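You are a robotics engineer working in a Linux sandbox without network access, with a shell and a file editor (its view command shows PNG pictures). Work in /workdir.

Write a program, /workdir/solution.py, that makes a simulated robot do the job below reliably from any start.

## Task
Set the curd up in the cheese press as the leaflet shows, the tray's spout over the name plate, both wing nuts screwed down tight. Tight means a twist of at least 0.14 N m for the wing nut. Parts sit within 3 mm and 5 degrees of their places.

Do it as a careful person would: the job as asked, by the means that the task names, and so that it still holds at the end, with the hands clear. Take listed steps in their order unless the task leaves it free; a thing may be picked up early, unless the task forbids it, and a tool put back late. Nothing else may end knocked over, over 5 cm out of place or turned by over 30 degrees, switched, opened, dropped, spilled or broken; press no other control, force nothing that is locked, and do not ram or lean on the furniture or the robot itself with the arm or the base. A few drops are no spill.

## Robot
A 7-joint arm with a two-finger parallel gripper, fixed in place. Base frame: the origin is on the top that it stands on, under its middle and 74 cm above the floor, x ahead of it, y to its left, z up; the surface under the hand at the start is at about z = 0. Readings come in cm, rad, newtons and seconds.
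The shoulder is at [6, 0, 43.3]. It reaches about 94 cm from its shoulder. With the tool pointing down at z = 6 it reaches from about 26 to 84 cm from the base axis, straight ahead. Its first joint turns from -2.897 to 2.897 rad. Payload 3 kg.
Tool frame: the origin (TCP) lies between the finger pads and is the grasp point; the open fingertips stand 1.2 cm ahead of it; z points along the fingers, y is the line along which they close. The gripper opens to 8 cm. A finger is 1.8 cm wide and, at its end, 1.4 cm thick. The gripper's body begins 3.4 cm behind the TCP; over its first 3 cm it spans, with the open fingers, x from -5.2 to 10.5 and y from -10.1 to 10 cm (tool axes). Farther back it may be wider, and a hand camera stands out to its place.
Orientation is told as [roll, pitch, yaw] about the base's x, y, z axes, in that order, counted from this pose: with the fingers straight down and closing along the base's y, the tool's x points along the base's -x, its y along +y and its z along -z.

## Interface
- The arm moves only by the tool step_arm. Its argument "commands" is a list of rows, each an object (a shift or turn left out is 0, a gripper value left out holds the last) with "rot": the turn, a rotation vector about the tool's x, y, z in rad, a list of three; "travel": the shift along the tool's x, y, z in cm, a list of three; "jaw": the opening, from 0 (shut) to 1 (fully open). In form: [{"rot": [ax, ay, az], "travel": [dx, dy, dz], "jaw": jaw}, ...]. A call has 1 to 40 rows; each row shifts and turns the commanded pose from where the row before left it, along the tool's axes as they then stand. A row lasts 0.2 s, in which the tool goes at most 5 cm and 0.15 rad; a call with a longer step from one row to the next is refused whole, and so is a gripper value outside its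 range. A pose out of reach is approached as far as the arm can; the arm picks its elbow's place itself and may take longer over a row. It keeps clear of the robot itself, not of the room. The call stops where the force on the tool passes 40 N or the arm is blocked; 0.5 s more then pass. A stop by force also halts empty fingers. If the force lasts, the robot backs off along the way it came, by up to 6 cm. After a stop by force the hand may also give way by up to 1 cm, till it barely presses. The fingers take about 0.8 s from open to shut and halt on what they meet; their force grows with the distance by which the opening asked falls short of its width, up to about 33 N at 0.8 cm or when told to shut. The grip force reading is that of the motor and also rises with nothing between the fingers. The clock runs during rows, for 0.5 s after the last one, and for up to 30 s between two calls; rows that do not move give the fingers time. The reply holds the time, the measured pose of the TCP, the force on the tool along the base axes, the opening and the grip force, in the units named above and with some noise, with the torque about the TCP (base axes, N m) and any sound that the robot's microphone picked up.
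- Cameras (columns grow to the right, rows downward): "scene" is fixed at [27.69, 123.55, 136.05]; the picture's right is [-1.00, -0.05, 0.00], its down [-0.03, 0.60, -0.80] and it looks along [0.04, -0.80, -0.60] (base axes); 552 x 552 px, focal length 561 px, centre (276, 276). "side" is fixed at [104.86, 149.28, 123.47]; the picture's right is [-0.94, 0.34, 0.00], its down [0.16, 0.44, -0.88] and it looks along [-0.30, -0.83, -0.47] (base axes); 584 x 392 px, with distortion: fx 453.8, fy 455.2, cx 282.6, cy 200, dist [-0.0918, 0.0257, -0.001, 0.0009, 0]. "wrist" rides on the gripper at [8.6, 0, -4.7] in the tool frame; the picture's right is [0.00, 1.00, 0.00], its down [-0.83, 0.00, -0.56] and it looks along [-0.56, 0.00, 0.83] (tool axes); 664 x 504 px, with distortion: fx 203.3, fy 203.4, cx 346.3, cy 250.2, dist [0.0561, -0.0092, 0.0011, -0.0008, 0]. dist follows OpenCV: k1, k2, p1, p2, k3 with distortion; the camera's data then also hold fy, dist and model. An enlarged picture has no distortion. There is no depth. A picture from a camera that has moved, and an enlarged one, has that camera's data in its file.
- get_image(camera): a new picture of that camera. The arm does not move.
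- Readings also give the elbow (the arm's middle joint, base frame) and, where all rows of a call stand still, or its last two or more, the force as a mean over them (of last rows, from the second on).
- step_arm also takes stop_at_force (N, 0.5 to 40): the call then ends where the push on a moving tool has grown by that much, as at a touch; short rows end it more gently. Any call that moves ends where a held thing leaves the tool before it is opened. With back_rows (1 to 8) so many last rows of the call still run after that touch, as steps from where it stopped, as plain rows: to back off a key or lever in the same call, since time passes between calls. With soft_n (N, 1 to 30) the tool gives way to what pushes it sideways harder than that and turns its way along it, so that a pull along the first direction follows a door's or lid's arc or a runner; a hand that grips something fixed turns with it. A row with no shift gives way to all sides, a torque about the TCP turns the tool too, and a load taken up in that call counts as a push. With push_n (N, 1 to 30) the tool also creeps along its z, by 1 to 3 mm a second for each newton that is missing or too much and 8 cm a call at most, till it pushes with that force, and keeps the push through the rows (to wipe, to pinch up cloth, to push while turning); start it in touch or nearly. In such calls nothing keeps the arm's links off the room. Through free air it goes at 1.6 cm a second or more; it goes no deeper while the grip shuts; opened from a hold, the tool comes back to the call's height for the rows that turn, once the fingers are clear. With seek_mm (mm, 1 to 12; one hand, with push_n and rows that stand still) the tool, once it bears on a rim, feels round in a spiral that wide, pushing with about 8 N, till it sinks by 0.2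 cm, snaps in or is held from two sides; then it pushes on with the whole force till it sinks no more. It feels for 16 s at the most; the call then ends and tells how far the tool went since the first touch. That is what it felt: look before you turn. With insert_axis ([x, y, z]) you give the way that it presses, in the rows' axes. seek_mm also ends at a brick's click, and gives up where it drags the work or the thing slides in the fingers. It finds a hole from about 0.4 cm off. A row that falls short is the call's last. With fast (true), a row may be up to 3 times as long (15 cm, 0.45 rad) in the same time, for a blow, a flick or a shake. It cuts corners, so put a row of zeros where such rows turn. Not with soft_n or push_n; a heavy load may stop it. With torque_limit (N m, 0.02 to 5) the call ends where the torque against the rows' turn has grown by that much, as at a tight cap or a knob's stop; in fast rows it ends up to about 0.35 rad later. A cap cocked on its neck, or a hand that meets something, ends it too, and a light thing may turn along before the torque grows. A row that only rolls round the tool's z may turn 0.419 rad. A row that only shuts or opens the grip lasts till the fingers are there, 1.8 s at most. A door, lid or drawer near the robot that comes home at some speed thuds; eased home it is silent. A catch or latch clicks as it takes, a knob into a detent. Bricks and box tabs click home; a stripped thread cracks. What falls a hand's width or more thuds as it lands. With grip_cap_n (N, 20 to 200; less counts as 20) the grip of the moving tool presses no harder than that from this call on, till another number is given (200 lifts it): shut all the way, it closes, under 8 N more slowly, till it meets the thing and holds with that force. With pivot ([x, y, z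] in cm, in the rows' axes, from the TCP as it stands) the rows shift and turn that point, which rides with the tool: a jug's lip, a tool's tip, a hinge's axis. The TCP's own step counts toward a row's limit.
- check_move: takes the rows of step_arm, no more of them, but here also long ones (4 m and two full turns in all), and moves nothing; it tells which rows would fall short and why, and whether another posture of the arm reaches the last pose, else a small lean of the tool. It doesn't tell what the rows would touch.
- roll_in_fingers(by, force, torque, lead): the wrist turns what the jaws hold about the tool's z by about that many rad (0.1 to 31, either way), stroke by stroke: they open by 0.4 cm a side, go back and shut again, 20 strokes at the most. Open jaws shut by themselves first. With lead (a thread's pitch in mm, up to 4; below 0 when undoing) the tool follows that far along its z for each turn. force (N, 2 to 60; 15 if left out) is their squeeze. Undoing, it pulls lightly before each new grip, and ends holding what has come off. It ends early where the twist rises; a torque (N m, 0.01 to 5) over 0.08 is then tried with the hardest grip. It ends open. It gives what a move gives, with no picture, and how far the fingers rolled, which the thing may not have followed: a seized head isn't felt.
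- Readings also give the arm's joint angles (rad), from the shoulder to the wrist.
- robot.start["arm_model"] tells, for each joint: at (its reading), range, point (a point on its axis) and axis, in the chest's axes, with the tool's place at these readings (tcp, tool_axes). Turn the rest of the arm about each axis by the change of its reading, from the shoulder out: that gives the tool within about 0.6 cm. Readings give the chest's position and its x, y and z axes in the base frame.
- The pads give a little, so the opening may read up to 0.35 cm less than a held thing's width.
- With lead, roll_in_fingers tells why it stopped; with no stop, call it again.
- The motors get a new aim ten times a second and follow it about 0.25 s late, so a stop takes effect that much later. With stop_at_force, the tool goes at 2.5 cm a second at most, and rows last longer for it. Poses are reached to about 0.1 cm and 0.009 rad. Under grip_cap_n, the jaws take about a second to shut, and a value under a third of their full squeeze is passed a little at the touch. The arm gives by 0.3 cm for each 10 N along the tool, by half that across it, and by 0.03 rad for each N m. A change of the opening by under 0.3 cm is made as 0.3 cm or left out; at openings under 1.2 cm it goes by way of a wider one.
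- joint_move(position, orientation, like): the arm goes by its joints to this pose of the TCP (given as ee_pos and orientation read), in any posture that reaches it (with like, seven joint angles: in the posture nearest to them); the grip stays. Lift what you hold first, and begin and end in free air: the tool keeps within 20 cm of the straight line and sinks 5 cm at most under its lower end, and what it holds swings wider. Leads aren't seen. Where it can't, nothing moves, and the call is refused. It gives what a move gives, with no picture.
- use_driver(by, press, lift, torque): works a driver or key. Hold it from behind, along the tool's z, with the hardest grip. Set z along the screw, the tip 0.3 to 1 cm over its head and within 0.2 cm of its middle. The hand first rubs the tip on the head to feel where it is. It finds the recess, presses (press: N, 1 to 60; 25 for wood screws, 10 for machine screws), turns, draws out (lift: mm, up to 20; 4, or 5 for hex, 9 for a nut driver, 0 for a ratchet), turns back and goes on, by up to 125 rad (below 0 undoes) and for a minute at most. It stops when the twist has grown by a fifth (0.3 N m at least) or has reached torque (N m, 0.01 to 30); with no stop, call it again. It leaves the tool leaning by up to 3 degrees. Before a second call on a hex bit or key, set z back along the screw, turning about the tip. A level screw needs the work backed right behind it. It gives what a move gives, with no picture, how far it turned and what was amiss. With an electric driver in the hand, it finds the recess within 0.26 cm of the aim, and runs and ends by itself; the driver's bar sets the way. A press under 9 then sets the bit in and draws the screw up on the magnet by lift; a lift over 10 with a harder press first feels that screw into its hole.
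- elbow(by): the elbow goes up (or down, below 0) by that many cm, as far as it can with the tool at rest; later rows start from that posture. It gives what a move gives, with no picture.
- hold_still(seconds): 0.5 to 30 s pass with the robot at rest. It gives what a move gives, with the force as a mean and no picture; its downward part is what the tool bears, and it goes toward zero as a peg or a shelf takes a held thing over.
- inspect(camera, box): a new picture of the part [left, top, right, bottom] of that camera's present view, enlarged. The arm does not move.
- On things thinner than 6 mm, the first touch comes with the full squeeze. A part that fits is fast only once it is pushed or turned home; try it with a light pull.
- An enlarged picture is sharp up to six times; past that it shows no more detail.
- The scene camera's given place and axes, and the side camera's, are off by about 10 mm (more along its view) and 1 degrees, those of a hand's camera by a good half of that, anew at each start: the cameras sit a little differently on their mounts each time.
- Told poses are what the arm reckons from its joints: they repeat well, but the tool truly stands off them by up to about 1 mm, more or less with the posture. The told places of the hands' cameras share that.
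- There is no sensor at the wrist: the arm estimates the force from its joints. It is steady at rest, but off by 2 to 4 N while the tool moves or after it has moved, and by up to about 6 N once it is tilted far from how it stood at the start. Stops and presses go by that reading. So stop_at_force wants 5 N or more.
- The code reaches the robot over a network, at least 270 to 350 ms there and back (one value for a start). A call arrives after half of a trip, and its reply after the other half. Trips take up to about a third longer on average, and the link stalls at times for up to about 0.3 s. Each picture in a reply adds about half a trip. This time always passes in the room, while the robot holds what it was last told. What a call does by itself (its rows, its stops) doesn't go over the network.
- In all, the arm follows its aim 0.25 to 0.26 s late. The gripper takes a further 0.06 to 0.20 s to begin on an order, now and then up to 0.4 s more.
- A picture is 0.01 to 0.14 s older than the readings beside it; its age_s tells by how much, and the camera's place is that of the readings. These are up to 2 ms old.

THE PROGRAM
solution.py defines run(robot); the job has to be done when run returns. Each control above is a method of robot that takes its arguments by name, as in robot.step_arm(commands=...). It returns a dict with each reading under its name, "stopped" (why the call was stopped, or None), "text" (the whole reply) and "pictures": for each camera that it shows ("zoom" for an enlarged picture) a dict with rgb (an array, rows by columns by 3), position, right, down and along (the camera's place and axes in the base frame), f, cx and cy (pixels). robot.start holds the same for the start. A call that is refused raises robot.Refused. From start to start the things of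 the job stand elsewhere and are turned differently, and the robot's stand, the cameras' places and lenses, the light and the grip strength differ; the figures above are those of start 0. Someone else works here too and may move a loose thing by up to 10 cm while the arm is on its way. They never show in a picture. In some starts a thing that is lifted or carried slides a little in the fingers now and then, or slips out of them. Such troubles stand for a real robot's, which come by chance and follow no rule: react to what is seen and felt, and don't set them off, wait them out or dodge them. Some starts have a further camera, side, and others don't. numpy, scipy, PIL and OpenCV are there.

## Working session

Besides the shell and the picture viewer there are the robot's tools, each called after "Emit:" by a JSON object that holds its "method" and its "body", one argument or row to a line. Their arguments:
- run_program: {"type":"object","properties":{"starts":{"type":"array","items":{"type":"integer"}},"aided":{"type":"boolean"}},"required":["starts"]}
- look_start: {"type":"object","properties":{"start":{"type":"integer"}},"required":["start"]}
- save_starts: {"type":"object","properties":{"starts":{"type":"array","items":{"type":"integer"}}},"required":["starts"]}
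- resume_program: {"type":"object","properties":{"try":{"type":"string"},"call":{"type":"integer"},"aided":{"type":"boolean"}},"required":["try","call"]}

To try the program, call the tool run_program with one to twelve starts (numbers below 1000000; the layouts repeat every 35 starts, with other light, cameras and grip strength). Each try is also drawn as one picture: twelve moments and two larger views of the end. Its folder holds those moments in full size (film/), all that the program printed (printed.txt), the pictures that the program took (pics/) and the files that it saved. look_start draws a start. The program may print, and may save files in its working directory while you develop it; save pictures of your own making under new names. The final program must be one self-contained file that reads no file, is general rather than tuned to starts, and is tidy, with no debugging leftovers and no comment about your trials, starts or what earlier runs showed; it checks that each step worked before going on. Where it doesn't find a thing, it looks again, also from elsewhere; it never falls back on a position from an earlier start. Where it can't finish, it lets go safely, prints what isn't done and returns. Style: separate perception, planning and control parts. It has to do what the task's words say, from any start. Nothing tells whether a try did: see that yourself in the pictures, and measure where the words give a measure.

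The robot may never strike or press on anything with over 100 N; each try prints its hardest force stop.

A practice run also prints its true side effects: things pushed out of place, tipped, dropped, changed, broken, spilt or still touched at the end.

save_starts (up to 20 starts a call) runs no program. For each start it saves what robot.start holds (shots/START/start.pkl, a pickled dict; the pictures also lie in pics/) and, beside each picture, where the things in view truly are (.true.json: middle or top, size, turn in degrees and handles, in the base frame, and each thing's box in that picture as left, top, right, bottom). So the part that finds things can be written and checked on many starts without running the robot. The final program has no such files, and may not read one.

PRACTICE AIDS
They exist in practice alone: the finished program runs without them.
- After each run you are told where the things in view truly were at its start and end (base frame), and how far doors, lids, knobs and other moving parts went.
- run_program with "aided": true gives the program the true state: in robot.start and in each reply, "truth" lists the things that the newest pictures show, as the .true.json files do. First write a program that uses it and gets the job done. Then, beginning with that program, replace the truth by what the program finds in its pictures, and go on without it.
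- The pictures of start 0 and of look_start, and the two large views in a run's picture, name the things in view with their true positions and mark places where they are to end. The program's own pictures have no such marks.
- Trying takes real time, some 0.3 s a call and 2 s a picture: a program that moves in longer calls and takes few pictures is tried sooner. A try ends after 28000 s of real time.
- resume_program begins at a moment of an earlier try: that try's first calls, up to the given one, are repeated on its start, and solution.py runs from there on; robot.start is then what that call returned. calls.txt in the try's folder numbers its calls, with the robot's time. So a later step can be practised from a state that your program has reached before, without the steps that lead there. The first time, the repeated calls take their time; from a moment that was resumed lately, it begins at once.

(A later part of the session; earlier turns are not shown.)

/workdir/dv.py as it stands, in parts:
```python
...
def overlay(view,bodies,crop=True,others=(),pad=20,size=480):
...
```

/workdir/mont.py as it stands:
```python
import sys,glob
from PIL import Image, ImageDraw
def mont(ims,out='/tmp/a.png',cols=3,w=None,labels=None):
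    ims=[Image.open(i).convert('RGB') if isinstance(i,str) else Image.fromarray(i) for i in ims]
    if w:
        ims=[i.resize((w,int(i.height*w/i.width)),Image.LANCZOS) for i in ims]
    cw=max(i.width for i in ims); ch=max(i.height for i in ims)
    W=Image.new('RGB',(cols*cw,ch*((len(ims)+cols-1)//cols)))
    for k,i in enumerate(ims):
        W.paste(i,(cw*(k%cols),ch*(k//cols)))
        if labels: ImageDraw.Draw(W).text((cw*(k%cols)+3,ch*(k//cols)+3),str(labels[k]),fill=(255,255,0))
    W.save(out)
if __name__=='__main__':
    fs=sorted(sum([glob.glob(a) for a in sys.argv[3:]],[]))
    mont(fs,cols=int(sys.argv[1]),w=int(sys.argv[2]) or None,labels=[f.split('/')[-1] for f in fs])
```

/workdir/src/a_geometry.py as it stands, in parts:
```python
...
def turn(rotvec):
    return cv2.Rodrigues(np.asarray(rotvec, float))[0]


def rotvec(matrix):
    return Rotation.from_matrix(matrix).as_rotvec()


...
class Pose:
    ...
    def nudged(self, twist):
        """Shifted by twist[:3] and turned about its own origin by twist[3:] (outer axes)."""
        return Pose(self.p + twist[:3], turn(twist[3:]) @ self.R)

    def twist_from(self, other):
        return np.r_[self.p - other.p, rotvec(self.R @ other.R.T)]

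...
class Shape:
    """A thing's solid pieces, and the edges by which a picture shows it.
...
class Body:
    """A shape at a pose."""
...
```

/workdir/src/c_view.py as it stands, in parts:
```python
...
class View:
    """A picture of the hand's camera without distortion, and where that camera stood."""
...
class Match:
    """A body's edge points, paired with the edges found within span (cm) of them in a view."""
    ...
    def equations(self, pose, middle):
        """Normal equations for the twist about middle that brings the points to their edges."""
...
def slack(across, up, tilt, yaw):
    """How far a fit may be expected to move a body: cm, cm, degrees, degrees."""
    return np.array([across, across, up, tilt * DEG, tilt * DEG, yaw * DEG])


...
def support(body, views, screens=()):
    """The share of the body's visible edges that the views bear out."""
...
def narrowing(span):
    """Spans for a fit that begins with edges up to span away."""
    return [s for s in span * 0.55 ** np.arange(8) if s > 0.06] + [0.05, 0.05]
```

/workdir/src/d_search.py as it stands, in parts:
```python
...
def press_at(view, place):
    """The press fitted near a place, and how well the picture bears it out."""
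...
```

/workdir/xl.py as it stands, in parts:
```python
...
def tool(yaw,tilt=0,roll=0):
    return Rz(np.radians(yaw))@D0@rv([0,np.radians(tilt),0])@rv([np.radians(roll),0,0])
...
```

Emit:
{"method": "run_program", "body": {
  "starts": [1,2,7,9,12,13,15,16,17,20,29,32]
}}

```text
start 1: the program ran to its end; ended at 48 s after 26 calls; force stops 0; side effects: none; picture: runs/009_start1/film.png
truly, at the start (base frame, cm): whey tray middle [72.3, 21.7, 2.3], turned -135.0 degrees; drained curd middle [78.6, 30.5, 3.6], turned -142.0 degrees; cheese mould middle [58.7, 32.5, 4.5], turned -135.0 degrees; follower disc middle [68.4, 49.7, 2.2], turned -72.0 degrees; pressure block middle [42.6, -15.1, 2.6], turned 154.0 degrees; press crossbar middle [46.1, 32.0, 1.8], turned -59.0 degrees; press spring middle [46.2, -1.4, 2.6], turned 14.0 degrees; thick washer middle [42.1, -0.3, 2.3], turned -135.0 degrees; press spring middle [34.9, 0.0, 2.6], turned 98.0 degrees; thick washer middle [37.1, -5.3, 2.3], turned -135.0 degrees; wing nut middle [29.6, 15.5, 1.2], turned 163.0 degrees; wing nut middle [26.5, -3.6, 2.1], turned -156.0 degrees
truly, at the end (base frame, cm): whey tray middle [72.3, 21.7, 2.3], turned -135.0 degrees; drained curd middle [78.6, 30.5, 3.6], turned -142.0 degrees; cheese mould middle [58.7, 32.5, 4.5], turned -135.0 degrees; follower disc middle [68.4, 49.7, 2.2], turned -72.0 degrees; pressure block middle [42.6, -15.1, 2.6], turned 154.0 degrees; press crossbar middle [46.1, 32.0, 1.8], turned -59.0 degrees; press spring middle [46.2, -1.4, 2.6], turned 14.0 degrees; thick washer middle [42.1, -0.3, 2.3], turned -135.0 degrees; press spring middle [34.9, 0.0, 2.6], turned 98.0 degrees; thick washer middle [37.1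, -5.3, 2.3], turned -135.0 degrees; wing nut middle [29.6, 15.5, 1.2], turned 163.0 degrees; wing nut middle [26.5, -3.6, 2.1], turned -156.0 degrees; cheese press bed middle [53.4, 12.4, 9.7], turned -135.0 degrees; grey dairy board middle [52.0, 13.8, 1.3], turned -135.0 degrees; cheese press leaflet middle [84.4, 4.7, 13.3], turned -138.0 degrees; yellow t-shirt middle [61.0, -17.9, 3.2], its own corners (two of the hem, then the upper outer ends) [[56.5, -13.8, 0.2], [60.7, -17.2, 0.1], [56.3, -27.4, 0.1], [63.0, -8.8, 0.1]], the middle of its top edge [66.3, -24.4, 0.3], 19% lying open
wall 1798461152 55 0.56

start 2: the program ran to its end; ended at 48 s after 26 calls; force stops 0; side effects: none; picture: runs/009_start2/film.png
truly, at the start (base frame, cm): whey tray middle [68.8, 11.1, 2.3], turned -135.0 degrees; drained curd middle [71.2, 25.4, 3.6], turned -125.0 degrees; cheese mould middle [57.8, 18.0, 4.5], turned -24.0 degrees; follower disc middle [50.7, 33.7, 1.6], turned -121.0 degrees; pressure block middle [46.2, -26.6, 1.8], turned 58.0 degrees; press crossbar middle [36.6, 12.7, 1.9], turned 25.0 degrees; press spring middle [48.5, -12.7, 2.6], turned 145.0 degrees; thick washer middle [38.5, -11.0, 2.3], turned -135.0 degrees; press spring middle [58.5, -2.2, 2.6], turned 144.0 degrees; thick washer middle [33.6, -15.9, 2.3], turned -135.0 degrees; wing nut middle [27.8, -11.8, 2.1], turned 32.0 degrees; wing nut middle [21.1, -16.8, 2.1], turned -127.0 degrees; cheese press bed middle [49.9, 1.8, 9.7], turned -135.0 degrees; grey dairy board middle [48.4, 3.2, 1.3], turned -135.0 degrees
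truly, at the end (base frame, cm): whey tray middle [68.8, 11.1, 2.3], turned -135.0 degrees; drained curd middle [71.2, 25.4, 3.6], turned -125.0 degrees; cheese mould middle [57.8, 18.0, 4.5], turned -24.0 degrees; follower disc middle [50.7, 33.7, 1.6], turned -121.0 degrees; pressure block middle [46.2, -26.6, 1.8], turned 58.0 degrees; press crossbar middle [36.6, 12.7, 1.9], turned 25.0 degrees; press spring middle [48.5, -12.7, 2.6], turned 145.0 degrees; thick washer middle [38.5, -11.0, 2.3], turned -135.0 degrees; press spring middle [58.5, -2.2, 2.6], turned 144.0 degrees; thick washer middle [33.6, -15.9, 2.3], turned -135.0 degrees; wing nut middle [27.8, -11.8, 2.1], turned 32.0 degrees; wing nut middle [21.1, -16.8, 2.1], turned -127.0 degrees; cheese press bed middle [49.9, 1.8, 9.7], turned -135.0 degrees; grey dairy board middle [48.4, 3.2, 1.3], turned -135.0 degrees; yellow t-shirt middle [57.5, -28.5, 3.2], its own corners (two of the hem, then the upper outer ends) [[53.0, -24.4, 0.2], [57.2, -27.8, 0.1], [52.8, -38.0, 0.1], [59.4, -19.4, 0.1]], the middle of its top edge [62.7, -35.0, 0.3], 19% lying open; green pastry board middle [38.5, 4.6, -16.1], turned -135.0 degrees
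wall 1798461111 53 0.47

start 7: the program ran to its end; ended at 51 s after 26 calls; force stops 0; side effects: none; picture: runs/009_start7/film.png
truly, at the start (base frame, cm): whey tray middle [75.9, 18.2, 2.3], turned -135.0 degrees; drained curd middle [79.5, 33.3, 3.6], turned 34.0 degrees; cheese mould middle [57.2, 31.3, 4.5], turned -24.0 degrees; follower disc middle [72.1, 46.2, 1.6], turned -123.0 degrees; pressure block middle [40.8, -21.1, 2.6], turned 142.0 degrees; press crossbar middle [47.4, 18.4, 1.9], turned -135.0 degrees; press spring middle [70.6, 5.3, 2.6], turned -102.0 degrees; thick washer middle [45.6, -3.9, 2.3], turned -135.0 degrees; press spring middle [61.8, -8.5, 0.8], turned 41.0 degrees; thick washer middle [40.7, -8.8, 2.3], turned -135.0 degrees; wing nut middle [42.6, 20.1, 2.1], turned -129.0 degrees; wing nut middle [30.1, -6.3, 2.1], turned 50.0 degrees; cheese press bed middle [56.9, 8.8, 9.7], turned -135.0 degrees; grey dairy board middle [55.5, 10.3, 1.3], turned -135.0 degrees; yellow t-shirt middle [64.5, -21.5, 3.2], its own corners (two of the hem, then the upper outer ends) [[60.1, -17.3, 0.2], [64.2, -20.7, 0.1], [59.8, -30.9, 0.1], [66.5, -12.4, 0.1]], the middle of its top edge [69.8, -28.0, 0.3], 19% lying open
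truly, at the end (base frame, cm): whey tray middle [75.9, 18.2, 2.3], turned -135.0 degrees; drained curd middle [79.5, 33.3, 3.6], turned 34.0 degrees; cheese mould middle [57.2, 31.3, 4.5], turned -24.0 degrees; follower disc middle [72.1, 46.2, 1.6], turned -123.0 degrees; pressure block middle [40.8, -21.1, 2.6], turned 142.0 degrees; press crossbar middle [47.4, 18.4, 1.9], turned -135.0 degrees; press spring middle [70.6, 5.3, 2.6], turned -102.0 degrees; thick washer middle [45.6, -3.9, 2.3], turned -135.0 degrees; press spring middle [61.8, -8.5, 0.8], turned 41.0 degrees; thick washer middle [40.7, -8.8, 2.3], turned -135.0 degrees; wing nut middle [42.6, 20.1, 2.1], turned -129.0 degrees; wing nut middle [30.1, -6.3, 2.1], turned 50.0 degrees; cheese press bed middle [56.9, 8.8, 9.7], turned -135.0 degrees; grey dairy board middle [55.5, 10.3, 1.3], turned -135.0 degrees; cheese press leaflet middle [91.0, 4.2, 13.3], turned -131.0 degrees; yellow t-shirt middle [64.5, -21.5, 3.2], its own corners (two of the hem, then the upper outer ends) [[60.1, -17.3, 0.2], [64.2, -20.7, 0.1], [59.8, -30.9, 0.1], [66.5, -12.4, 0.1]], the middle of its top edge [69.8, -28.0, 0.3], 19% lying open
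wall 1798461154 55 0.55

start 9: the program ran to its end; ended at 48 s after 26 calls; force stops 0; side effects: none; picture: runs/009_start9/film.png
truly, at the start (base frame, cm): whey tray middle [72.3, 14.6, 2.3], turned -135.0 degrees; drained curd middle [76.9, 29.8, 3.6], turned -148.0 degrees; cheese mould middle [58.1, 26.7, 4.5], turned 55.0 degrees; follower disc middle [61.9, 43.2, 2.2], turned 88.0 degrees; pressure block middle [46.7, -19.7, 2.6], turned -7.0 degrees; press crossbar middle [42.0, 20.9, 1.4], turned -134.0 degrees; press spring middle [46.0, -9.3, 2.6], turned -41.0 degrees; thick washer middle [42.1, -7.4, 2.3], turned -135.0 degrees; press spring middle [40.2, -4.0, 2.6], turned 176.0 degrees; thick washer middle [37.1, -12.4, 2.3], turned -135.0 degrees; wing nut middle [42.0, 14.9, 2.1], turned 44.0 degrees; wing nut middle [29.0, -7.1, 2.3], turned -135.0 degrees; grey dairy board middle [52.0, 6.7, 1.3], turned -135.0 degrees; cheese press bed middle [53.4, 5.3, 9.7], turned -135.0 degrees
truly, at the end (base frame, cm): whey tray middle [72.3, 14.6, 2.3], turned -135.0 degrees; drained curd middle [76.9, 29.8, 3.6], turned -148.0 degrees; cheese mould middle [58.1, 26.7, 4.5], turned 55.0 degrees; follower disc middle [61.9, 43.2, 2.2], turned 88.0 degrees; pressure block middle [46.7, -19.7, 2.6], turned -7.0 degrees; press crossbar middle [42.0, 20.9, 1.4], turned -134.0 degrees; press spring middle [46.0, -9.3, 2.6], turned -41.0 degrees; thick washer middle [42.1, -7.4, 2.3], turned -135.0 degrees; press spring middle [40.2, -4.0, 2.6], turned 176.0 degrees; thick washer middle [37.1, -12.4, 2.3], turned -135.0 degrees; wing nut middle [42.0, 14.9, 2.1], turned 44.0 degrees; wing nut middle [29.0, -7.1, 2.3],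 turned -135.0 degrees; cheese press bed middle [53.4, 5.3, 9.7], turned -135.0 degrees; grey dairy board middle [52.0, 6.7, 1.3], turned -135.0 degrees; yellow t-shirt middle [61.0, -25.0, 3.2], its own corners (two of the hem, then the upper outer ends) [[56.5, -20.9, 0.2], [60.7, -24.3, 0.1], [56.3, -34.5, 0.1], [63.0, -15.9, 0.1]], the middle of its top edge [66.3, -31.5, 0.3], 19% lying open; cheese press leaflet middle [89.2, 1.8, 13.3], turned -132.0 degrees
wall 1798461127 56 0.58

start 12: the program ran to its end; ended at 47 s after 26 calls; force stops 0; side effects: none; picture: runs/009_start12/film.png
truly, at the start (base frame, cm): whey tray middle [70.1, 9.4, 2.3], turned -112.0 degrees; drained curd middle [61.4, 20.9, 3.6], turned 174.0 degrees; cheese mould middle [49.0, 29.2, 4.1], turned 71.0 degrees; follower disc middle [64.3, 37.5, 2.4], turned -27.0 degrees; pressure block middle [38.8, -24.9, 2.6], turned -18.0 degrees; press crossbar middle [39.4, 8.6, 1.9], turned 51.0 degrees; press spring middle [56.1, -7.3, 2.6], turned 31.0 degrees; thick washer middle [38.5, -11.0, 2.3], turned -135.0 degrees; press spring middle [50.0, -11.4, 2.6], turned -118.0 degrees; wing nut middle [40.5, 17.6, 2.1], turned -137.0 degrees; wing nut middle [21.3, -16.2, 2.1], turned -126.0 degrees; cheese press bed middle [49.9, 1.8, 9.7], turned -135.0 degrees; grey dairy board middle [48.4, 3.2, 1.3], turned -135.0 degrees
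truly, at the end (base frame, cm): whey tray middle [70.1, 9.4, 2.3], turned -112.0 degrees; drained curd middle [61.4, 20.9, 3.6], turned 174.0 degrees; cheese mould middle [49.0, 29.2, 4.1], turned 71.0 degrees; follower disc middle [64.3, 37.5, 2.4], turned -27.0 degrees; pressure block middle [38.8, -24.9, 2.6], turned -18.0 degrees; press crossbar middle [39.4, 8.6, 1.9], turned 51.0 degrees; press spring middle [56.1, -7.3, 2.6], turned 31.0 degrees; thick washer middle [38.5, -11.0, 2.3], turned -135.0 degrees; press spring middle [50.0, -11.4, 2.6], turned -118.0 degrees; thick washer middle [33.6, -15.9, 2.3], turned -135.0 degrees; wing nut middle [40.5, 17.6, 2.1], turned -137.0 degrees; wing nut middle [21.3, -16.2, 2.1], turned -126.0 degrees; cheese press bed middle [49.9, 1.8, 9.7], turned -135.0 degrees; grey dairy board middle [48.4, 3.2, 1.3], turned -135.0 degrees; yellow t-shirt middle [57.5, -28.5, 3.2], its own corners (two of the hem, then the upper outer ends) [[53.0, -24.4, 0.2], [57.2, -27.8, 0.1], [52.8, -38.0, 0.1], [59.4, -19.4, 0.1]], the middle of its top edge [62.7, -35.0, 0.3], 19% lying open; cheese press leaflet middle [85.5, -3.8, 13.3], turned -131.0 degrees
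wall 1798461129 54 0.5

start 13: the program ran to its end; ended at 49 s after 26 calls; force stops 0; side effects: none; picture: runs/009_start13/film.png
truly, at the start (base frame, cm): whey tray middle [68.8, 18.2, 2.3], turned -135.0 degrees; drained curd middle [68.2, 32.2, 3.6], turned -135.0 degrees; cheese mould middle [55.1, 29.0, 4.5], turned -135.0 degrees; follower disc middle [60.6, 40.5, 2.8], turned -54.0 degrees; pressure block middle [38.7, -24.7, 2.0], turned 81.0 degrees; press crossbar middle [42.4, 20.2, 1.9], turned 49.0 degrees; press spring middle [58.7, 21.8, 2.6], turned -163.0 degrees; thick washer middle [38.5, -3.9, 2.3], turned -135.0 degrees; press spring middle [51.3, -6.6, 2.6], turned 85.0 degrees; wing nut middle [28.1, -3.3, 2.1], turned 43.0 degrees; wing nut middle [21.6, -8.6, 2.1], turned -131.0 degrees; cheese press bed middle [49.8, 8.8, 9.7], turned -135.0 degrees; grey dairy board middle [48.4, 10.3, 1.3], turned -135.0 degrees
truly, at the end (base frame, cm): whey tray middle [68.8, 18.2, 2.3], turned -135.0 degrees; drained curd middle [68.2, 32.2, 3.6], turned -135.0 degrees; cheese mould middle [55.1, 29.0, 4.5], turned -135.0 degrees; follower disc middle [60.6, 40.5, 2.8], turned -54.0 degrees; pressure block middle [38.7, -24.7, 2.0], turned 81.0 degrees; press crossbar middle [42.4, 20.2, 1.9], turned 49.0 degrees; press spring middle [58.7, 21.8, 2.6], turned -163.0 degrees; thick washer middle [38.5, -3.9, 2.3], turned -135.0 degrees; press spring middle [51.3, -6.6, 2.6], turned 85.0 degrees; thick washer middle [33.6, -8.8, 2.3], turned -135.0 degrees; wing nut middle [28.1, -3.3, 2.1], turned 43.0 degrees; wing nut middle [21.6, -8.6, 2.1], turned -131.0 degrees; cheese press bed middle [49.8, 8.8, 9.7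], turned -135.0 degrees; grey dairy board middle [48.4, 10.3, 1.3], turned -135.0 degrees; green pastry board middle [38.5, 11.7, -16.1], turned -135.0 degrees; yellow t-shirt middle [57.5, -21.4, 3.2], its own corners (two of the hem, then the upper outer ends) [[53.0, -17.3, 0.2], [57.2, -20.7, 0.1], [52.8, -30.9, 0.1], [59.4, -12.4, 0.1]], the middle of its top edge [62.7, -28.0, 0.3], 19% lying open
wall 1798461149 55 0.57

start 15: the program ran to its end; ended at 46 s after 26 calls; force stops 0; side effects: none; picture: runs/009_start15/film.png
truly, at the start (base frame, cm): whey tray middle [40.8, 56.5, 2.3], turned -90.0 degrees; drained curd middle [41.3, 67.9, 3.6], turned -70.0 degrees; cheese mould middle [23.5, 54.5, 4.5], turned -90.0 degrees; follower disc middle [12.6, 66.1, 1.6], turned -132.0 degrees; pressure block middle [42.5, 12.2, 2.6], turned 3.0 degrees; press crossbar middle [17.6, 38.1, 1.9], turned 118.0 degrees; press spring middle [49.1, 15.4, 1.4], turned 140.0 degrees; thick washer middle [35.0, 19.5, 2.3], turned -90.0 degrees; press spring middle [49.7, 27.8, 1.4], turned -96.0 degrees; thick washer middle [35.0, 12.5, 2.3], turned -90.0 degrees; wing nut middle [38.0, 1.4, 1.2], turned 43.0 degrees; wing nut middle [26.9, 7.0, 2.1], turned -24.0 degrees; cheese press bed middle [34.0, 36.5, 9.7], turned -90.0 degrees; grey dairy board middle [32.0, 36.5, 1.3], turned -90.0 degrees; yellow t-shirt middle [60.8, 20.5, 3.2], its own corners (two of the hem, then the upper outer ends) [[54.7, 20.2, 0.2], [60.1, 20.7, 0.1], [64.2, 10.4, 0.1], [55.8, 28.3, 0.1]], the middle of its top edge [69.1, 19.6, 0.3], 19% lying open; cheese press leaflet middle [61.1, 59.4, 13.3], turned -91.0 degrees
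truly, at the end (base frame, cm): whey tray middle [40.8, 56.5, 2.3], turned -90.0 degrees; drained curd middle [41.3, 67.9, 3.6], turned -70.0 degrees; cheese mould middle [23.5, 54.5, 4.5], turned -90.0 degrees; follower disc middle [12.6, 66.1, 1.6], turned -132.0 degrees; pressure block middle [42.5, 12.2, 2.6], turned 3.0 degrees; press crossbar middle [17.6, 38.1, 1.9], turned 118.0 degrees; press spring middle [49.1, 15.4, 1.4], turned 140.0 degrees; thick washer middle [35.0, 19.5, 2.3], turned -90.0 degrees; press spring middle [49.7, 27.8, 1.4], turned -96.0 degrees; thick washer middle [35.0, 12.5, 2.3], turned -90.0 degrees; wing nut middle [38.0, 1.4, 1.2], turned 43.0 degrees; wing nut middle [26.9, 7.0, 2.1], turned -24.0 degrees; cheese press bed middle [34.0, 36.5, 9.7], turned -90.0 degrees; grey dairy board middle [32.0, 36.5, 1.3], turned -90.0 degrees; cheese press leaflet middle [61.1, 59.4, 13.3], turned -91.0 degrees; yellow t-shirt middle [60.8, 20.5, 3.2], its own corners (two of the hem, then the upper outer ends) [[54.7, 20.2, 0.2], [60.1, 20.7, 0.1], [64.2, 10.4, 0.1], [55.8, 28.3, 0.1]], the middle of its top edge [69.1, 19.6, 0.3], 19% lying open
wall 1798461128 56 0.6

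start 16: the program ran to its end; ended at 54 s after 26 calls; force stops 0; side effects: none; picture: runs/009_start16/film.png
truly, at the start (base frame, cm): whey tray middle [40.8, 66.5, 2.3], turned -90.0 degrees; drained curd middle [25.8, 65.8, 3.6], turned 175.0 degrees; cheese mould middle [40.0, 77.5, 4.5], turned -170.0 degrees; follower disc middle [17.6, 77.7, 2.8], turned 158.0 degrees; pressure block middle [51.2, 16.1, 1.4], turned -159.0 degrees; press crossbar middle [14.9, 45.6, 1.4], turned 89.0 degrees; press spring middle [42.8, 53.3, 2.6], turned 106.0 degrees; thick washer middle [35.0, 29.5, 2.3], turned -90.0 degrees; press spring middle [46.8, 44.6, 2.6], turned 125.0 degrees; thick washer middle [35.0, 22.5, 2.3], turned -90.0 degrees; wing nut middle [34.5, 13.9, 2.1], turned -71.0 degrees; wing nut middle [26.7, 18.7, 2.1], turned 91.0 degrees; cheese press bed middle [34.0, 46.5, 9.7], turned -90.0 degrees; grey dairy board middle [32.0, 46.5, 1.3], turned -90.0 degrees
truly, at the end (base frame, cm): whey tray middle [40.8, 66.5, 2.3], turned -90.0 degrees; drained curd middle [25.8, 65.8, 3.6], turned 175.0 degrees; cheese mould middle [40.0, 77.5, 4.5], turned -170.0 degrees; follower disc middle [17.6, 77.7, 2.8], turned 158.0 degrees; pressure block middle [51.2, 16.1, 1.4], turned -159.0 degrees; press crossbar middle [14.9, 45.6, 1.4], turned 89.0 degrees; press spring middle [42.8, 53.3, 2.6], turned 106.0 degrees; thick washer middle [35.0, 29.5, 2.3], turned -90.0 degrees; press spring middle [46.8, 44.6, 2.6], turned 125.0 degrees; thick washer middle [35.0, 22.5, 2.3], turned -90.0 degrees; wing nut middle [34.5, 13.9, 2.1], turned -71.0 degrees; wing nut middle [26.7, 18.7, 2.1], turned 91.0 degrees; cheese press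 bed middle [34.0, 46.5, 9.7], turned -90.0 degrees; grey dairy board middle [32.0, 46.5, 1.3], turned -90.0 degrees; cheese press leaflet middle [62.5, 64.9, 13.3], turned -86.0 degrees; yellow t-shirt middle [60.8, 30.5, 3.2], its own corners (two of the hem, then the upper outer ends) [[54.7, 30.2, 0.2], [60.1, 30.7, 0.1], [64.2, 20.4, 0.1], [55.8, 38.3, 0.1]], the middle of its top edge [69.1, 29.6, 0.3], 19% lying open
wall 1798461111 56 0.52

start 17: the program ran to its end; ended at 51 s after 26 calls; force stops 0; side effects: none; picture: runs/009_start17/film.png
truly, at the start (base frame, cm): whey tray middle [75.9, 25.3, 2.3], turned -135.0 degrees; drained curd middle [81.5, 41.8, 3.1], turned 41.0 degrees; cheese mould middle [62.4, 39.2, 4.5], turned -19.0 degrees; follower disc middle [72.5, 52.0, 2.2], turned -79.0 degrees; pressure block middle [47.4, -12.6, 2.6], turned -97.0 degrees; press crossbar middle [43.1, 25.3, 1.9], turned 89.0 degrees; press spring middle [39.5, 3.3, 2.6], turned -133.0 degrees; thick washer middle [45.6, 3.2, 2.3], turned -135.0 degrees; press spring middle [54.3, -8.9, 1.4], turned -43.0 degrees; thick washer middle [40.7, -1.8, 2.3], turned -135.0 degrees; wing nut middle [32.1, -4.9, 2.1], turned 52.0 degrees; wing nut middle [29.2, -2.2, 2.1], turned -100.0 degrees; cheese press bed middle [56.9, 15.9, 9.7], turned -135.0 degrees; grey dairy board middle [55.5, 17.3, 1.3], turned -135.0 degrees
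truly, at the end (base frame, cm): whey tray middle [75.9, 25.3, 2.3], turned -135.0 degrees; drained curd middle [81.5, 41.8, 3.1], turned 41.0 degrees; cheese mould middle [62.4, 39.2, 4.5], turned -19.0 degrees; follower disc middle [72.5, 52.0, 2.2], turned -79.0 degrees; pressure block middle [47.4, -12.6, 2.6], turned -97.0 degrees; press crossbar middle [43.1, 25.3, 1.9], turned 89.0 degrees; press spring middle [39.5, 3.3, 2.6], turned -133.0 degrees; thick washer middle [45.6, 3.2, 2.3], turned -135.0 degrees; press spring middle [54.3, -8.9, 1.4], turned -43.0 degrees; thick washer middle [40.7, -1.8, 2.3], turned -135.0 degrees; wing nut middle [32.1, -4.9, 2.1], turned 52.0 degrees; wing nut middle [29.2, -2.2, 2.1], turned -100.0 degrees; cheese press bed middle [56.9, 15.9, 9.7], turned -135.0 degrees; grey dairy board middle [55.5, 17.3, 1.3], turned -135.0 degrees; yellow t-shirt middle [64.5, -14.4, 3.2], its own corners (two of the hem, then the upper outer ends) [[60.1, -10.3, 0.2], [64.2, -13.7, 0.1], [59.8, -23.8, 0.1], [66.5, -5.3, 0.1]], the middle of its top edge [69.8, -20.9, 0.3], 19% lying open
wall 1798461111 53 0.59

start 20: the program ran to its end; ended at 50 s after 26 calls; force stops 0; side effects: none; picture: runs/009_start20/film.png
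truly, at the start (base frame, cm): whey tray middle [40.8, 36.5, 2.3], turned -90.0 degrees; drained curd middle [26.3, 35.3, 3.6], turned 52.0 degrees; cheese mould middle [14.8, 33.1, 4.3], turned -112.0 degrees; follower disc middle [16.5, 52.9, 2.2], turned -66.0 degrees; pressure block middle [44.7, -15.9, 2.6], turned -12.0 degrees; press crossbar middle [20.5, 16.5, 1.9], turned -90.0 degrees; press spring middle [44.9, 4.5, 2.6], turned -173.0 degrees; thick washer middle [35.0, -0.5, 2.3], turned -90.0 degrees; press spring middle [44.9, -0.7, 2.6], turned -48.0 degrees; thick washer middle [35.0, -7.5, 2.3], turned -90.0 degrees; wing nut middle [15.5, 19.1, 1.2], turned 82.0 degrees; wing nut middle [25.5, -9.5, 2.3], turned -90.0 degrees; yellow t-shirt middle [60.8, 0.5, 3.2], its own corners (two of the hem, then the upper outer ends) [[54.7, 0.2, 0.2], [60.1, 0.7, 0.1], [64.2, -9.6, 0.1], [55.8, 8.3, 0.1]], the middle of its top edge [69.1, -0.4, 0.3], 19% lying open; folded green t-shirt middle [59.5, -32.0, 3.1], turned 91.0 degrees; folded blue t-shirt middle [58.5, -32.4, 1.0], turned 89.0 degrees; cheese press bed middle [34.0, 16.5, 9.7], turned -90.0 degrees
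truly, at the end (base frame, cm): whey tray middle [40.8, 36.5, 2.3], turned -90.0 degrees; drained curd middle [26.3, 35.3, 3.6], turned 52.0 degrees; cheese mould middle [14.8, 33.1, 4.3], turned -112.0 degrees; follower disc middle [16.5, 52.9, 2.2], turned -66.0 degrees; pressure block middle [44.7, -15.9, 2.6], turned -12.0 degrees; press crossbar middle [20.5, 16.5, 1.9], turned -90.0 degrees; press spring middle [44.9, 4.5, 2.6], turned -173.0 degrees; thick washer middle [35.0, -0.5, 2.3], turned -90.0 degrees; press spring middle [44.9, -0.7, 2.6], turned -48.0 degrees; thick washer middle [35.0, -7.5, 2.3], turned -90.0 degrees; wing nut middle [15.5, 19.1, 1.2], turned 82.0 degrees; wing nut middle [25.5, -9.5, 2.3], turned -90.0 degrees; cheese press bed middle [34.0, 16.5, 9.7], turned -90.0 degrees; grey dairy board middle [32.0, 16.5, 1.3], turned -90.0 degrees; yellow t-shirt middle [60.8, 0.5, 3.2], its own corners (two of the hem, then the upper outer ends) [[54.7, 0.2, 0.2], [60.1, 0.7, 0.1], [64.2, -9.6, 0.1], [55.8, 8.3, 0.1]], the middle of its top edge [69.1, -0.4, 0.3], 19% lying open; cheese press leaflet middle [62.8, 34.4, 13.3], turned -87.0 degrees
wall 1798461151 56 0.59

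start 29: the program ran to its end; ended at 51 s after 26 calls; force stops 0; side effects: none; picture: runs/009_start29/film.png
truly, at the start (base frame, cm): whey tray middle [35.8, 61.5, 2.3], turned -90.0 degrees; drained curd middle [29.7, 74.7, 3.6], turned 119.0 degrees; cheese mould middle [21.7, 61.8, 4.5], turned -179.0 degrees; follower disc middle [13.6, 71.2, 2.8], turned -156.0 degrees; pressure block middle [45.0, 9.3, 2.0], turned -162.0 degrees; press crossbar middle [8.9, 51.9, 1.3], turned 95.0 degrees; press spring middle [41.3, 30.9, 2.6], turned -170.0 degrees; thick washer middle [30.0, 24.5, 2.3], turned -90.0 degrees; press spring middle [44.8, 45.3, 0.8], turned -90.0 degrees; thick washer middle [30.0, 17.5, 2.3], turned -90.0 degrees; wing nut middle [37.5, 8.5, 2.0], turned 38.0 degrees; wing nut middle [20.5, 15.5, 2.3], turned -90.0 degrees; grey dairy board middle [27.0, 41.5, 1.3], turned -90.0 degrees; cheese press bed middle [29.0, 41.5, 9.7], turned -90.0 degrees
truly, at the end (base frame, cm): whey tray middle [35.8, 61.5, 2.3], turned -90.0 degrees; drained curd middle [29.7, 74.7, 3.6], turned 119.0 degrees; cheese mould middle [21.7, 61.8, 4.5], turned -179.0 degrees; follower disc middle [13.6, 71.2, 2.8], turned -156.0 degrees; pressure block middle [45.0, 9.3, 2.0], turned -162.0 degrees; press crossbar middle [8.9, 51.9, 1.3], turned 95.0 degrees; press spring middle [41.3, 30.9, 2.6], turned -170.0 degrees; thick washer middle [30.0, 24.5, 2.3], turned -90.0 degrees; press spring middle [44.8, 45.3, 0.8], turned -90.0 degrees; thick washer middle [30.0, 17.5, 2.3], turned -90.0 degrees; wing nut middle [37.5, 8.5, 2.0], turned 38.0 degrees; wing nut middle [20.5, 15.5, 2.3], turned -90.0 degrees; cheese press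 bed middle [29.0, 41.5, 9.7], turned -90.0 degrees; grey dairy board middle [27.0, 41.5, 1.3], turned -90.0 degrees; yellow t-shirt middle [55.8, 25.5, 3.2], its own corners (two of the hem, then the upper outer ends) [[49.7, 25.2, 0.2], [55.1, 25.7, 0.1], [59.2, 15.4, 0.1], [50.8, 33.3, 0.1]], the middle of its top edge [64.1, 24.6, 0.3], 19% lying open; cheese press leaflet middle [58.8, 58.7, 13.3], turned -89.0 degrees
wall 1798461111 55 0.56

start 32: the program ran to its end; ended at 46 s after 26 calls; force stops 0; side effects: none; picture: runs/009_start32/film.png
truly, at the start (base frame, cm): whey tray middle [35.8, 63.8, 2.3], turned -170.0 degrees; drained curd middle [27.0, 77.0, 3.2], turned 178.0 degrees; cheese mould middle [23.5, 59.2, 4.5], turned -74.0 degrees; follower disc middle [10.1, 74.6, 2.5], turned -144.0 degrees; pressure block middle [40.6, 12.6, 2.6], turned 142.0 degrees; press crossbar middle [10.0, 40.4, 1.6], turned -83.0 degrees; press spring middle [24.6, 21.3, 2.6], turned -8.0 degrees; thick washer middle [30.0, 24.5, 2.3], turned -90.0 degrees; press spring middle [42.5, 46.0, 2.6], turned -148.0 degrees; thick washer middle [30.0, 17.5, 2.3], turned -90.0 degrees; wing nut middle [30.7, 11.5, 2.1], turned 61.0 degrees; wing nut middle [21.5, 12.4, 2.1], turned 147.0 degrees; cheese press bed middle [29.0, 41.5, 9.7], turned -90.0 degrees; grey dairy board middle [27.0, 41.5, 1.3], turned -90.0 degrees
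truly, at the end (base frame, cm): whey tray middle [35.8, 63.8, 2.3], turned -170.0 degrees; drained curd middle [27.0, 77.0, 3.2], turned 178.0 degrees; cheese mould middle [23.5, 59.2, 4.5], turned -74.0 degrees; follower disc middle [10.1, 74.6, 2.5], turned -144.0 degrees; pressure block middle [40.6, 12.6, 2.6], turned 142.0 degrees; press crossbar middle [10.0, 40.4, 1.6], turned -83.0 degrees; press spring middle [24.6, 21.3, 2.6], turned -8.0 degrees; thick washer middle [30.0, 24.5, 2.3], turned -90.0 degrees; press spring middle [42.5, 46.0, 2.6], turned -148.0 degrees; thick washer middle [30.0, 17.5, 2.3], turned -90.0 degrees; wing nut middle [30.7, 11.5, 2.1], turned 61.0 degrees; wing nut middle [21.5, 12.4, 2.1], turned 147.0 degrees; cheese press bed middle [29.0, 41.5, 9.7], turned -90.0 degrees; grey dairy board middle [27.0, 41.5, 1.3], turned -90.0 degrees; cheese press leaflet middle [57.6, 58.0, 13.3], turned -96.0 degrees; yellow t-shirt middle [55.8, 25.5, 3.2], its own corners (two of the hem, then the upper outer ends) [[49.7, 25.2, 0.2], [55.1, 25.7, 0.1], [59.2, 15.4, 0.1], [50.8, 33.3, 0.1]], the middle of its top edge [64.1, 24.6, 0.3], 19% lying open
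wall 1798461128 55 0.59
```

```bash
cd /workdir; for d in runs/009*; do echo $d $(tail -1 $d/printed.txt) $(tail -1 $d/calls.txt); done
```

```text
runs/009_start1 wall 1798461152 55 0.56 26 48.1 s inspect
runs/009_start12 wall 1798461129 54 0.5 26 47.0 s inspect
runs/009_start13 wall 1798461149 55 0.57 26 48.7 s inspect
runs/009_start15 wall 1798461128 56 0.6 26 45.5 s inspect
runs/009_start16 wall 1798461111 56 0.52 26 53.5 s inspect
runs/009_start17 wall 1798461111 53 0.59 26 50.5 s inspect
runs/009_start2 wall 1798461111 53 0.47 26 47.8 s inspect
runs/009_start20 wall 1798461151 56 0.59 26 49.3 s inspect
runs/009_start29 wall 1798461111 55 0.56 26 50.8 s inspect
runs/009_start32 wall 1798461128 55 0.59 26 45.5 s inspect
runs/009_start7 wall 1798461154 55 0.55 26 50.9 s inspect
runs/009_start9 wall 1798461127 56 0.58 26 47.7 s inspect
```

```bash
cd /workdir; python3 - <<'EOF'
from dv import *
ims=[]
for s in (2,17,29):
    L=pickle.load(open(f'runs/009_start{s}/log.pkl','rb'))
    ims+=[l['pic']['rgb'] for l in L if l['tag']=='tile']
print(L[1]['reply'], [l['tag'] for l in L])
for l in L: print(l['tag'], (rotvec(View(l['pic'],l['p'],8).tool.R.T@l['R'])*1000).round(1), l['pic']['f'],l['width'],end=' | ')
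mont(ims,cols=6,w=330)
EOF
```

```text
{'stopped': None, 'text': '3.35 times; it has an f, cx and cy of its own', '3.35 times; it has an f, cx and cy of its own': ''} ['over', 'bed0', 'fo', 'fo', 'fc', 'tile', 'tile', 'tile', 'tile', 'tile', 'tile', 'bed', 'bed', 'bed']
over [-1.4  0.1  2.5] 203.3 8.01 | bed0 [-1.3  0.   2.4] 680.3 8.01 | fo [-1.3  0.   2.4] 1249.3 8.01 | fo [-1.3  0.   2.4] 1249.3 8.01 | fc [-1.4  0.1  2.5] 1231.5 1.64 | tile [-0.7  0.3  1.2] 382.4 8.01 | tile [-1.  -0.6  2.2] 390.4 8.01 | tile [-0.7 -0.3  2.4] 382.9 8.01 | tile [-1.6  0.1  2.6] 382.8 8.01 | tile [1.1 0.3 1.6] 471.6 8.01 | tile [-0.9  0.6  1.5] 478.0 8.01 | bed [-0.9  0.9  2.4] 497.3 8.01 | bed [-0.5  0.6  2.2] 365.3 8.01 | bed [-1.3  0.6  2.2] 495.4 8.01 | 
```

View /tmp/a.png

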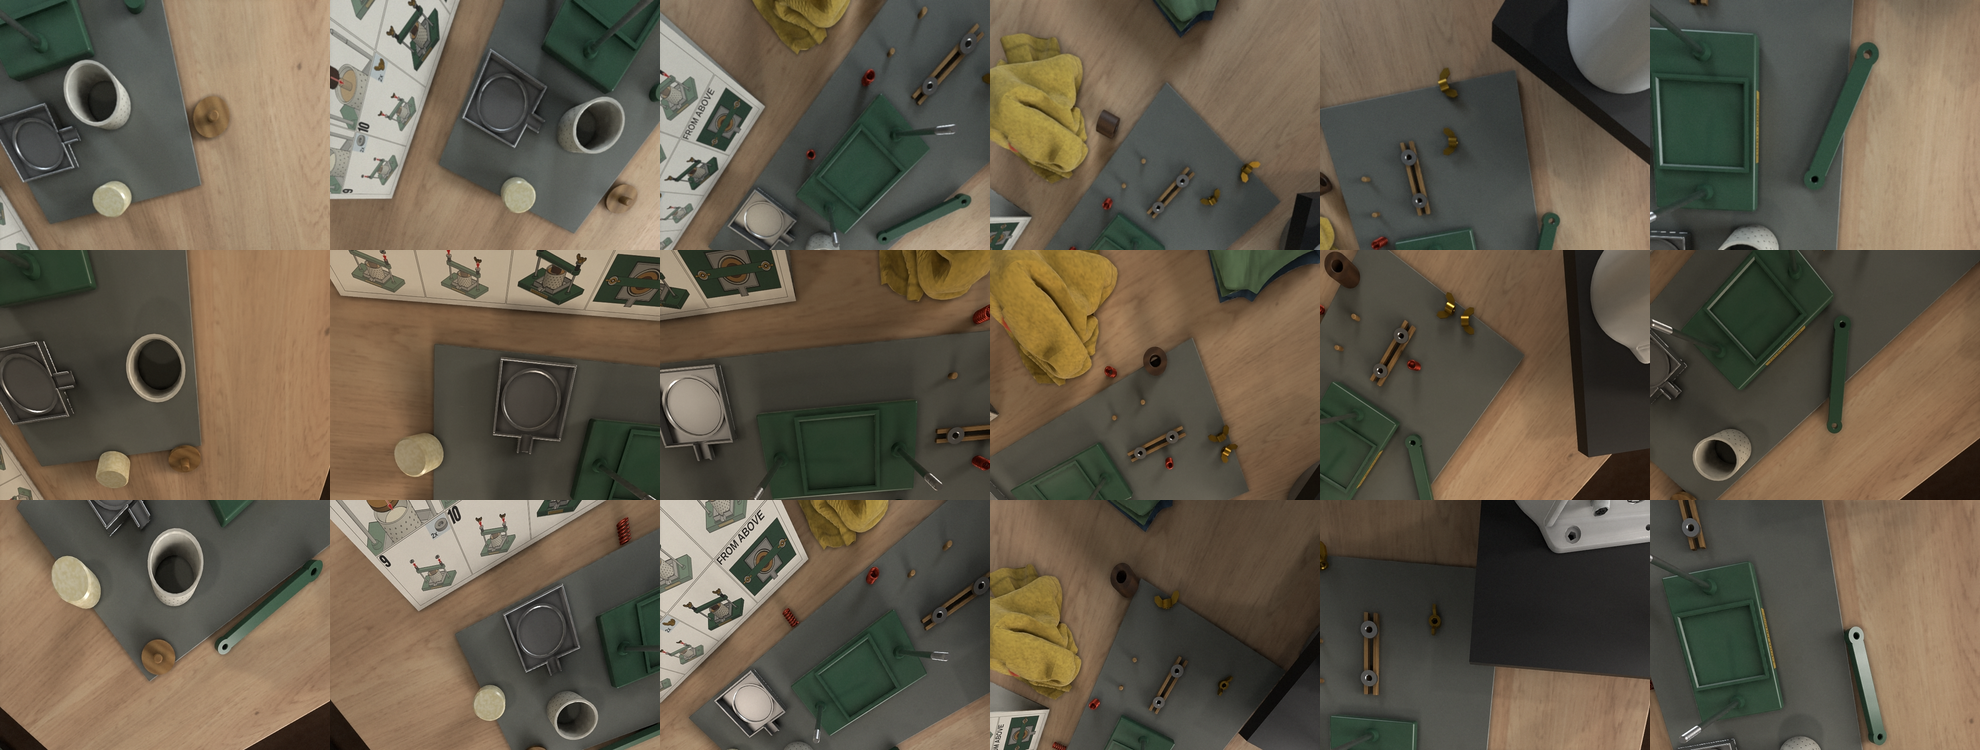

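```bash
cd /workdir; cat > cal1.py <<'EOF'
from dv import *
from scipy.optimize import least_squares
BED={1:(53.38,12.37,-135),2:(49.85,1.77,-135),7:(56.92,8.84,-135),9:(53.38,5.3,-135),12:(49.85,1.77,-135),13:(49.85,8.84,-135),15:(34,36.5,-90),16:(34,46.5,-90),17:(56.92,15.91,-135),20:(34,16.5,-90),29:(29,41.5,-90),32:(29,41.5,-90)}
def bedpose(s): x,y,a=BED[s]; return Pose([x,y,0],turn(Z*a*DEG))
if __name__=='__main__':
  out={}
  for s in BED:
    L=pickle.load(open(f'runs/009_start{s}/log.pkl','rb')); B=bedpose(s); M=[]
    for l in L:
        if l['tag'] not in('bed0','bed','tile'): continue
        v=View(l['pic'],l['p'],l['width']); b=Body(PRESS,B)
        if Match(v,b,.1).share<.85: continue
        sc,b=press_at(v,B.p)
        if b.pose.R[:,0]@B.R[:,0]<0: b=Body(PRESS,b.pose@Pose(R=turn(Z*np.pi)))
        b=fit(b,[v],narrowing(.3),slack(3,3,3,3)); 
        if support(b,[v])<.45: continue
        H,_=Match(v,b,.05).equations(b.pose,b.pose.p)
        C=np.linalg.inv(H)+np.diag([.02]*3+[.001]*3)**2
        M.append((l,v,v.eye.inv()@b.pose,np.linalg.inv(np.linalg.cholesky(C))))
    line=f'{s} n={len(M)}'
    for mode in('ee+cam','ee+ee','cam+cam'):
        def tool(l,v):
            if mode=='ee+cam': return v.tool
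            if mode=='ee+ee': return Pose(l['p'],l['R'])
            return Pose(l['pic']['position'],v.eye.R)@CAMERA_IN_TOOL.inv()
        def res(x):
            return np.concatenate([W@(tool(l,v)@CAMERA_IN_TOOL.nudged(x[:6])@m).twist_from(B.nudged(x[6:])) for l,v,m,W in M]+[x[6:]/[.04,.04,.02,.001,.001,.001]])
        r=least_squares(res,np.zeros(12)); line+=f' | {mode} chi {np.sqrt(np.mean(r.fun**2)):.2f} {r.x[:3]} {r.x[3:6]/DEG}'
        out[s,mode]=r.x[:6]
    print(line)
  pickle.dump(out,open('cal1.pkl','wb'))
EOF
python3 cal1.py
```

```text
1 n=5 | ee+cam chi 1.20 [-0.42  0.31  0.03] [0.14 0.06 0.27] | ee+ee chi 1.19 [-0.41  0.3   0.03] [0.09 0.02 0.35] | cam+cam chi 1.30 [-0.41  0.31  0.03] [0.11 0.06 0.3 ]
2 n=6 | ee+cam chi 3.66 [-0.06  0.22  0.1 ] [-0.39 -0.45  0.13] | ee+ee chi 3.90 [-0.06  0.25  0.11] [-0.45 -0.48  0.3 ] | cam+cam chi 3.56 [-0.06  0.24  0.11] [-0.4  -0.43  0.19]
7 n=6 | ee+cam chi 0.96 [-0.6  -0.68  0.33] [ 0.1  -0.24  0.22] | ee+ee chi 0.74 [-0.57 -0.69  0.35] [ 0.06 -0.34  0.26] | cam+cam chi 0.75 [-0.6  -0.69  0.35] [ 0.09 -0.23  0.25]
9 n=6 | ee+cam chi 2.60 [ 0.22 -0.35 -0.87] [-0.45  0.02 -0.21] | ee+ee chi 2.55 [ 0.2  -0.34 -0.87] [-0.42  0.03 -0.23] | cam+cam chi 2.51 [ 0.21 -0.35 -0.84] [-0.45  0.05 -0.19]
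12 n=6 | ee+cam chi 2.18 [-0.17  0.14  0.56] [ 1.2  -0.26  0.18] | ee+ee chi 2.18 [-0.19  0.15  0.57] [ 1.16 -0.27  0.3 ] | cam+cam chi 2.11 [-0.14  0.15  0.56] [ 1.2  -0.28  0.15]
13 n=6 | ee+cam chi 1.02 [-0.33 -0.26 -0.04] [-0.02 -0.3   0.31] | ee+ee chi 1.06 [-0.33 -0.28 -0.04] [-0.05 -0.3   0.32] | cam+cam chi 0.85 [-0.36 -0.24 -0.02] [-0.01 -0.23  0.34]
15 n=5 | ee+cam chi 2.54 [-0.56  0.39  0.39] [ 0.24  0.22 -0.02] | ee+ee chi 2.62 [-0.53  0.45  0.38] [ 0.4   0.16 -0.05] | cam+cam chi 2.48 [-0.56  0.39  0.4 ] [ 0.23  0.22 -0.02]
16 n=6 | ee+cam chi 0.82 [ 0.42 -0.13 -0.01] [ 0.29  0.06 -0.  ] | ee+ee chi 0.85 [ 0.42 -0.18  0.  ] [ 0.18  0.01 -0.02] | cam+cam chi 1.14 [ 0.42 -0.14 -0.01] [0.26 0.08 0.01]
17 n=6 | ee+cam chi 0.49 [ 0.69 -0.06  0.03] [ 0.05 -1.21  0.18] | ee+ee chi 0.69 [ 0.67 -0.06  0.04] [ 0.03 -1.22  0.24] | cam+cam chi 0.67 [ 0.72 -0.08  0.04] [ 0.03 -1.22  0.17]
20 n=4 | ee+cam chi 0.49 [ 0.18 -0.02 -0.93] [-0.06  0.4  -0.16] | ee+ee chi 0.67 [ 0.18  0.05 -0.93] [ 0.04  0.35 -0.05] | cam+cam chi 0.65 [ 0.21 -0.01 -0.93] [-0.07  0.43 -0.15]
29 n=6 | ee+cam chi 0.67 [ 0.27 -0.19 -0.61] [ 0.61  0.03 -0.1 ] | ee+ee chi 0.76 [ 0.26 -0.2  -0.61] [ 0.69  0.01 -0.21] | cam+cam chi 0.74 [ 0.27 -0.21 -0.61] [ 0.6   0.04 -0.08]
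32 n=6 | ee+cam chi 0.74 [-0.21  0.12  0.24] [ 0.12 -0.06  0.28] | ee+ee chi 0.74 [-0.22  0.15  0.25] [ 0.19 -0.04  0.31] | cam+cam chi 0.78 [-0.21  0.09  0.26] [ 0.08 -0.04  0.26]
```

```bash
cd /workdir; sed -i "s/r=least_squares(res,np.zeros(12))/r=least_squares(res,least_squares(res,np.zeros(12)).x,loss='cauchy')/" cal1.py; python3 cal1.py | cut -d'|' -f1,2; cat > cal2.py <<'EOF'
from dv import *
from scipy.optimize import least_squares
cal=pickle.load(open('cal1.pkl','rb')); runs=sorted({k[0] for k in cal})
P0=dict(A=(0.85,0.93,-0.34),B=(0.8,0.93,0.95),C=(0.85,0.82,-0.37),D=(-0.87,0.8,-0.37),G=(0.87,1.39,-0.39),I=(0.8,1.42,0.95),
        E=(0.76,0.15,1.2),F=(0.76,1.3,1.2),J=(-0.87,0.1,-0.37),K=(-0.87,0.75,-0.37),M=(-0.87,0.85,-0.42),N=(-1.0,1.9,-2.3),O=(0.87,1.55,-0.45),Q=(1.05,2.6,-2.3))
LINES=['AB','CD','GI','EF','JK','MN','OQ']
def shape(P,w): return Shape([box((0,.01),(0,.01),(0,.01))],[[(P[k][0],s*(w/2+P[k][1]),P[k][2]) for k in l] for l in LINES for s in SIDES],step=.06)
V=[]
for s in runs:
    L=pickle.load(open(f'runs/009_start{s}/log.pkl','rb'))
    for l in L:
        if l['tag'] in('fo','fc'):
            v=View(l['pic'],l['p'],l['width'],CAMERA_IN_TOOL.nudged(cal[s,'ee+cam'])); v.screens=[]; v.w=8 if l['tag']=='fo' else 1.6; v.s=s; v.wr=l['width']; V.append(v)
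if __name__=='__main__':
    print([v.wr for v in V])
    mont([overlay(v,[Body(shape(P0,v.w),v.tool)],crop=False,size=664) for v in V[:6]],cols=3)
EOF
python3 cal2.py
```

```text
1 n=5 | ee+cam chi 1.52 [-0.42  0.19  0.03] [-0.07  0.08  0.27] 
2 n=6 | ee+cam chi 4.28 [-0.15  0.16  0.2 ] [-0.5  -0.35 -0.15] 
7 n=6 | ee+cam chi 1.10 [-0.59 -0.7   0.35] [ 0.06 -0.25  0.23] 
9 n=6 | ee+cam chi 2.81 [ 0.19 -0.28 -0.85] [-0.39  0.04 -0.25] 
12 n=6 | ee+cam chi 2.44 [-0.24  0.2   0.67] [ 1.31 -0.19  0.16] 
13 n=6 | ee+cam chi 1.17 [-0.32 -0.25 -0.02] [-0.02 -0.32  0.31] 
15 n=5 | ee+cam chi 3.32 [-0.5   0.28  0.17] [ 0.07  0.3  -0.1 ] 
16 n=6 | ee+cam chi 0.85 [ 0.42 -0.13 -0.01] [ 0.29  0.05 -0.  ] 
17 n=6 | ee+cam chi 0.49 [ 0.69 -0.06  0.03] [ 0.06 -1.22  0.18] 
20 n=4 | ee+cam chi 0.49 [ 0.18 -0.03 -0.93] [-0.07  0.4  -0.15] 
29 n=6 | ee+cam chi 0.68 [ 0.27 -0.2  -0.61] [ 0.61  0.02 -0.1 ] 
32 n=6 | ee+cam chi 0.84 [-0.23  0.1   0.24] [ 0.09 -0.05  0.27] 
[8.0, 8.0, 1.63, 7.99, 7.99, 1.63, 8.02, 8.02, 1.6, 8.0, 8.0, 1.58, 7.99, 7.99, 1.63, 8.0, 8.0, 1.59, 8.01, 8.01, 1.65, 8.01, 8.01, 1.61, 8.0, 8.0, 1.62, 7.99, 7.99, 1.63, 8.01, 8.01, 1.64, 7.99, 7.99, 1.63]
```

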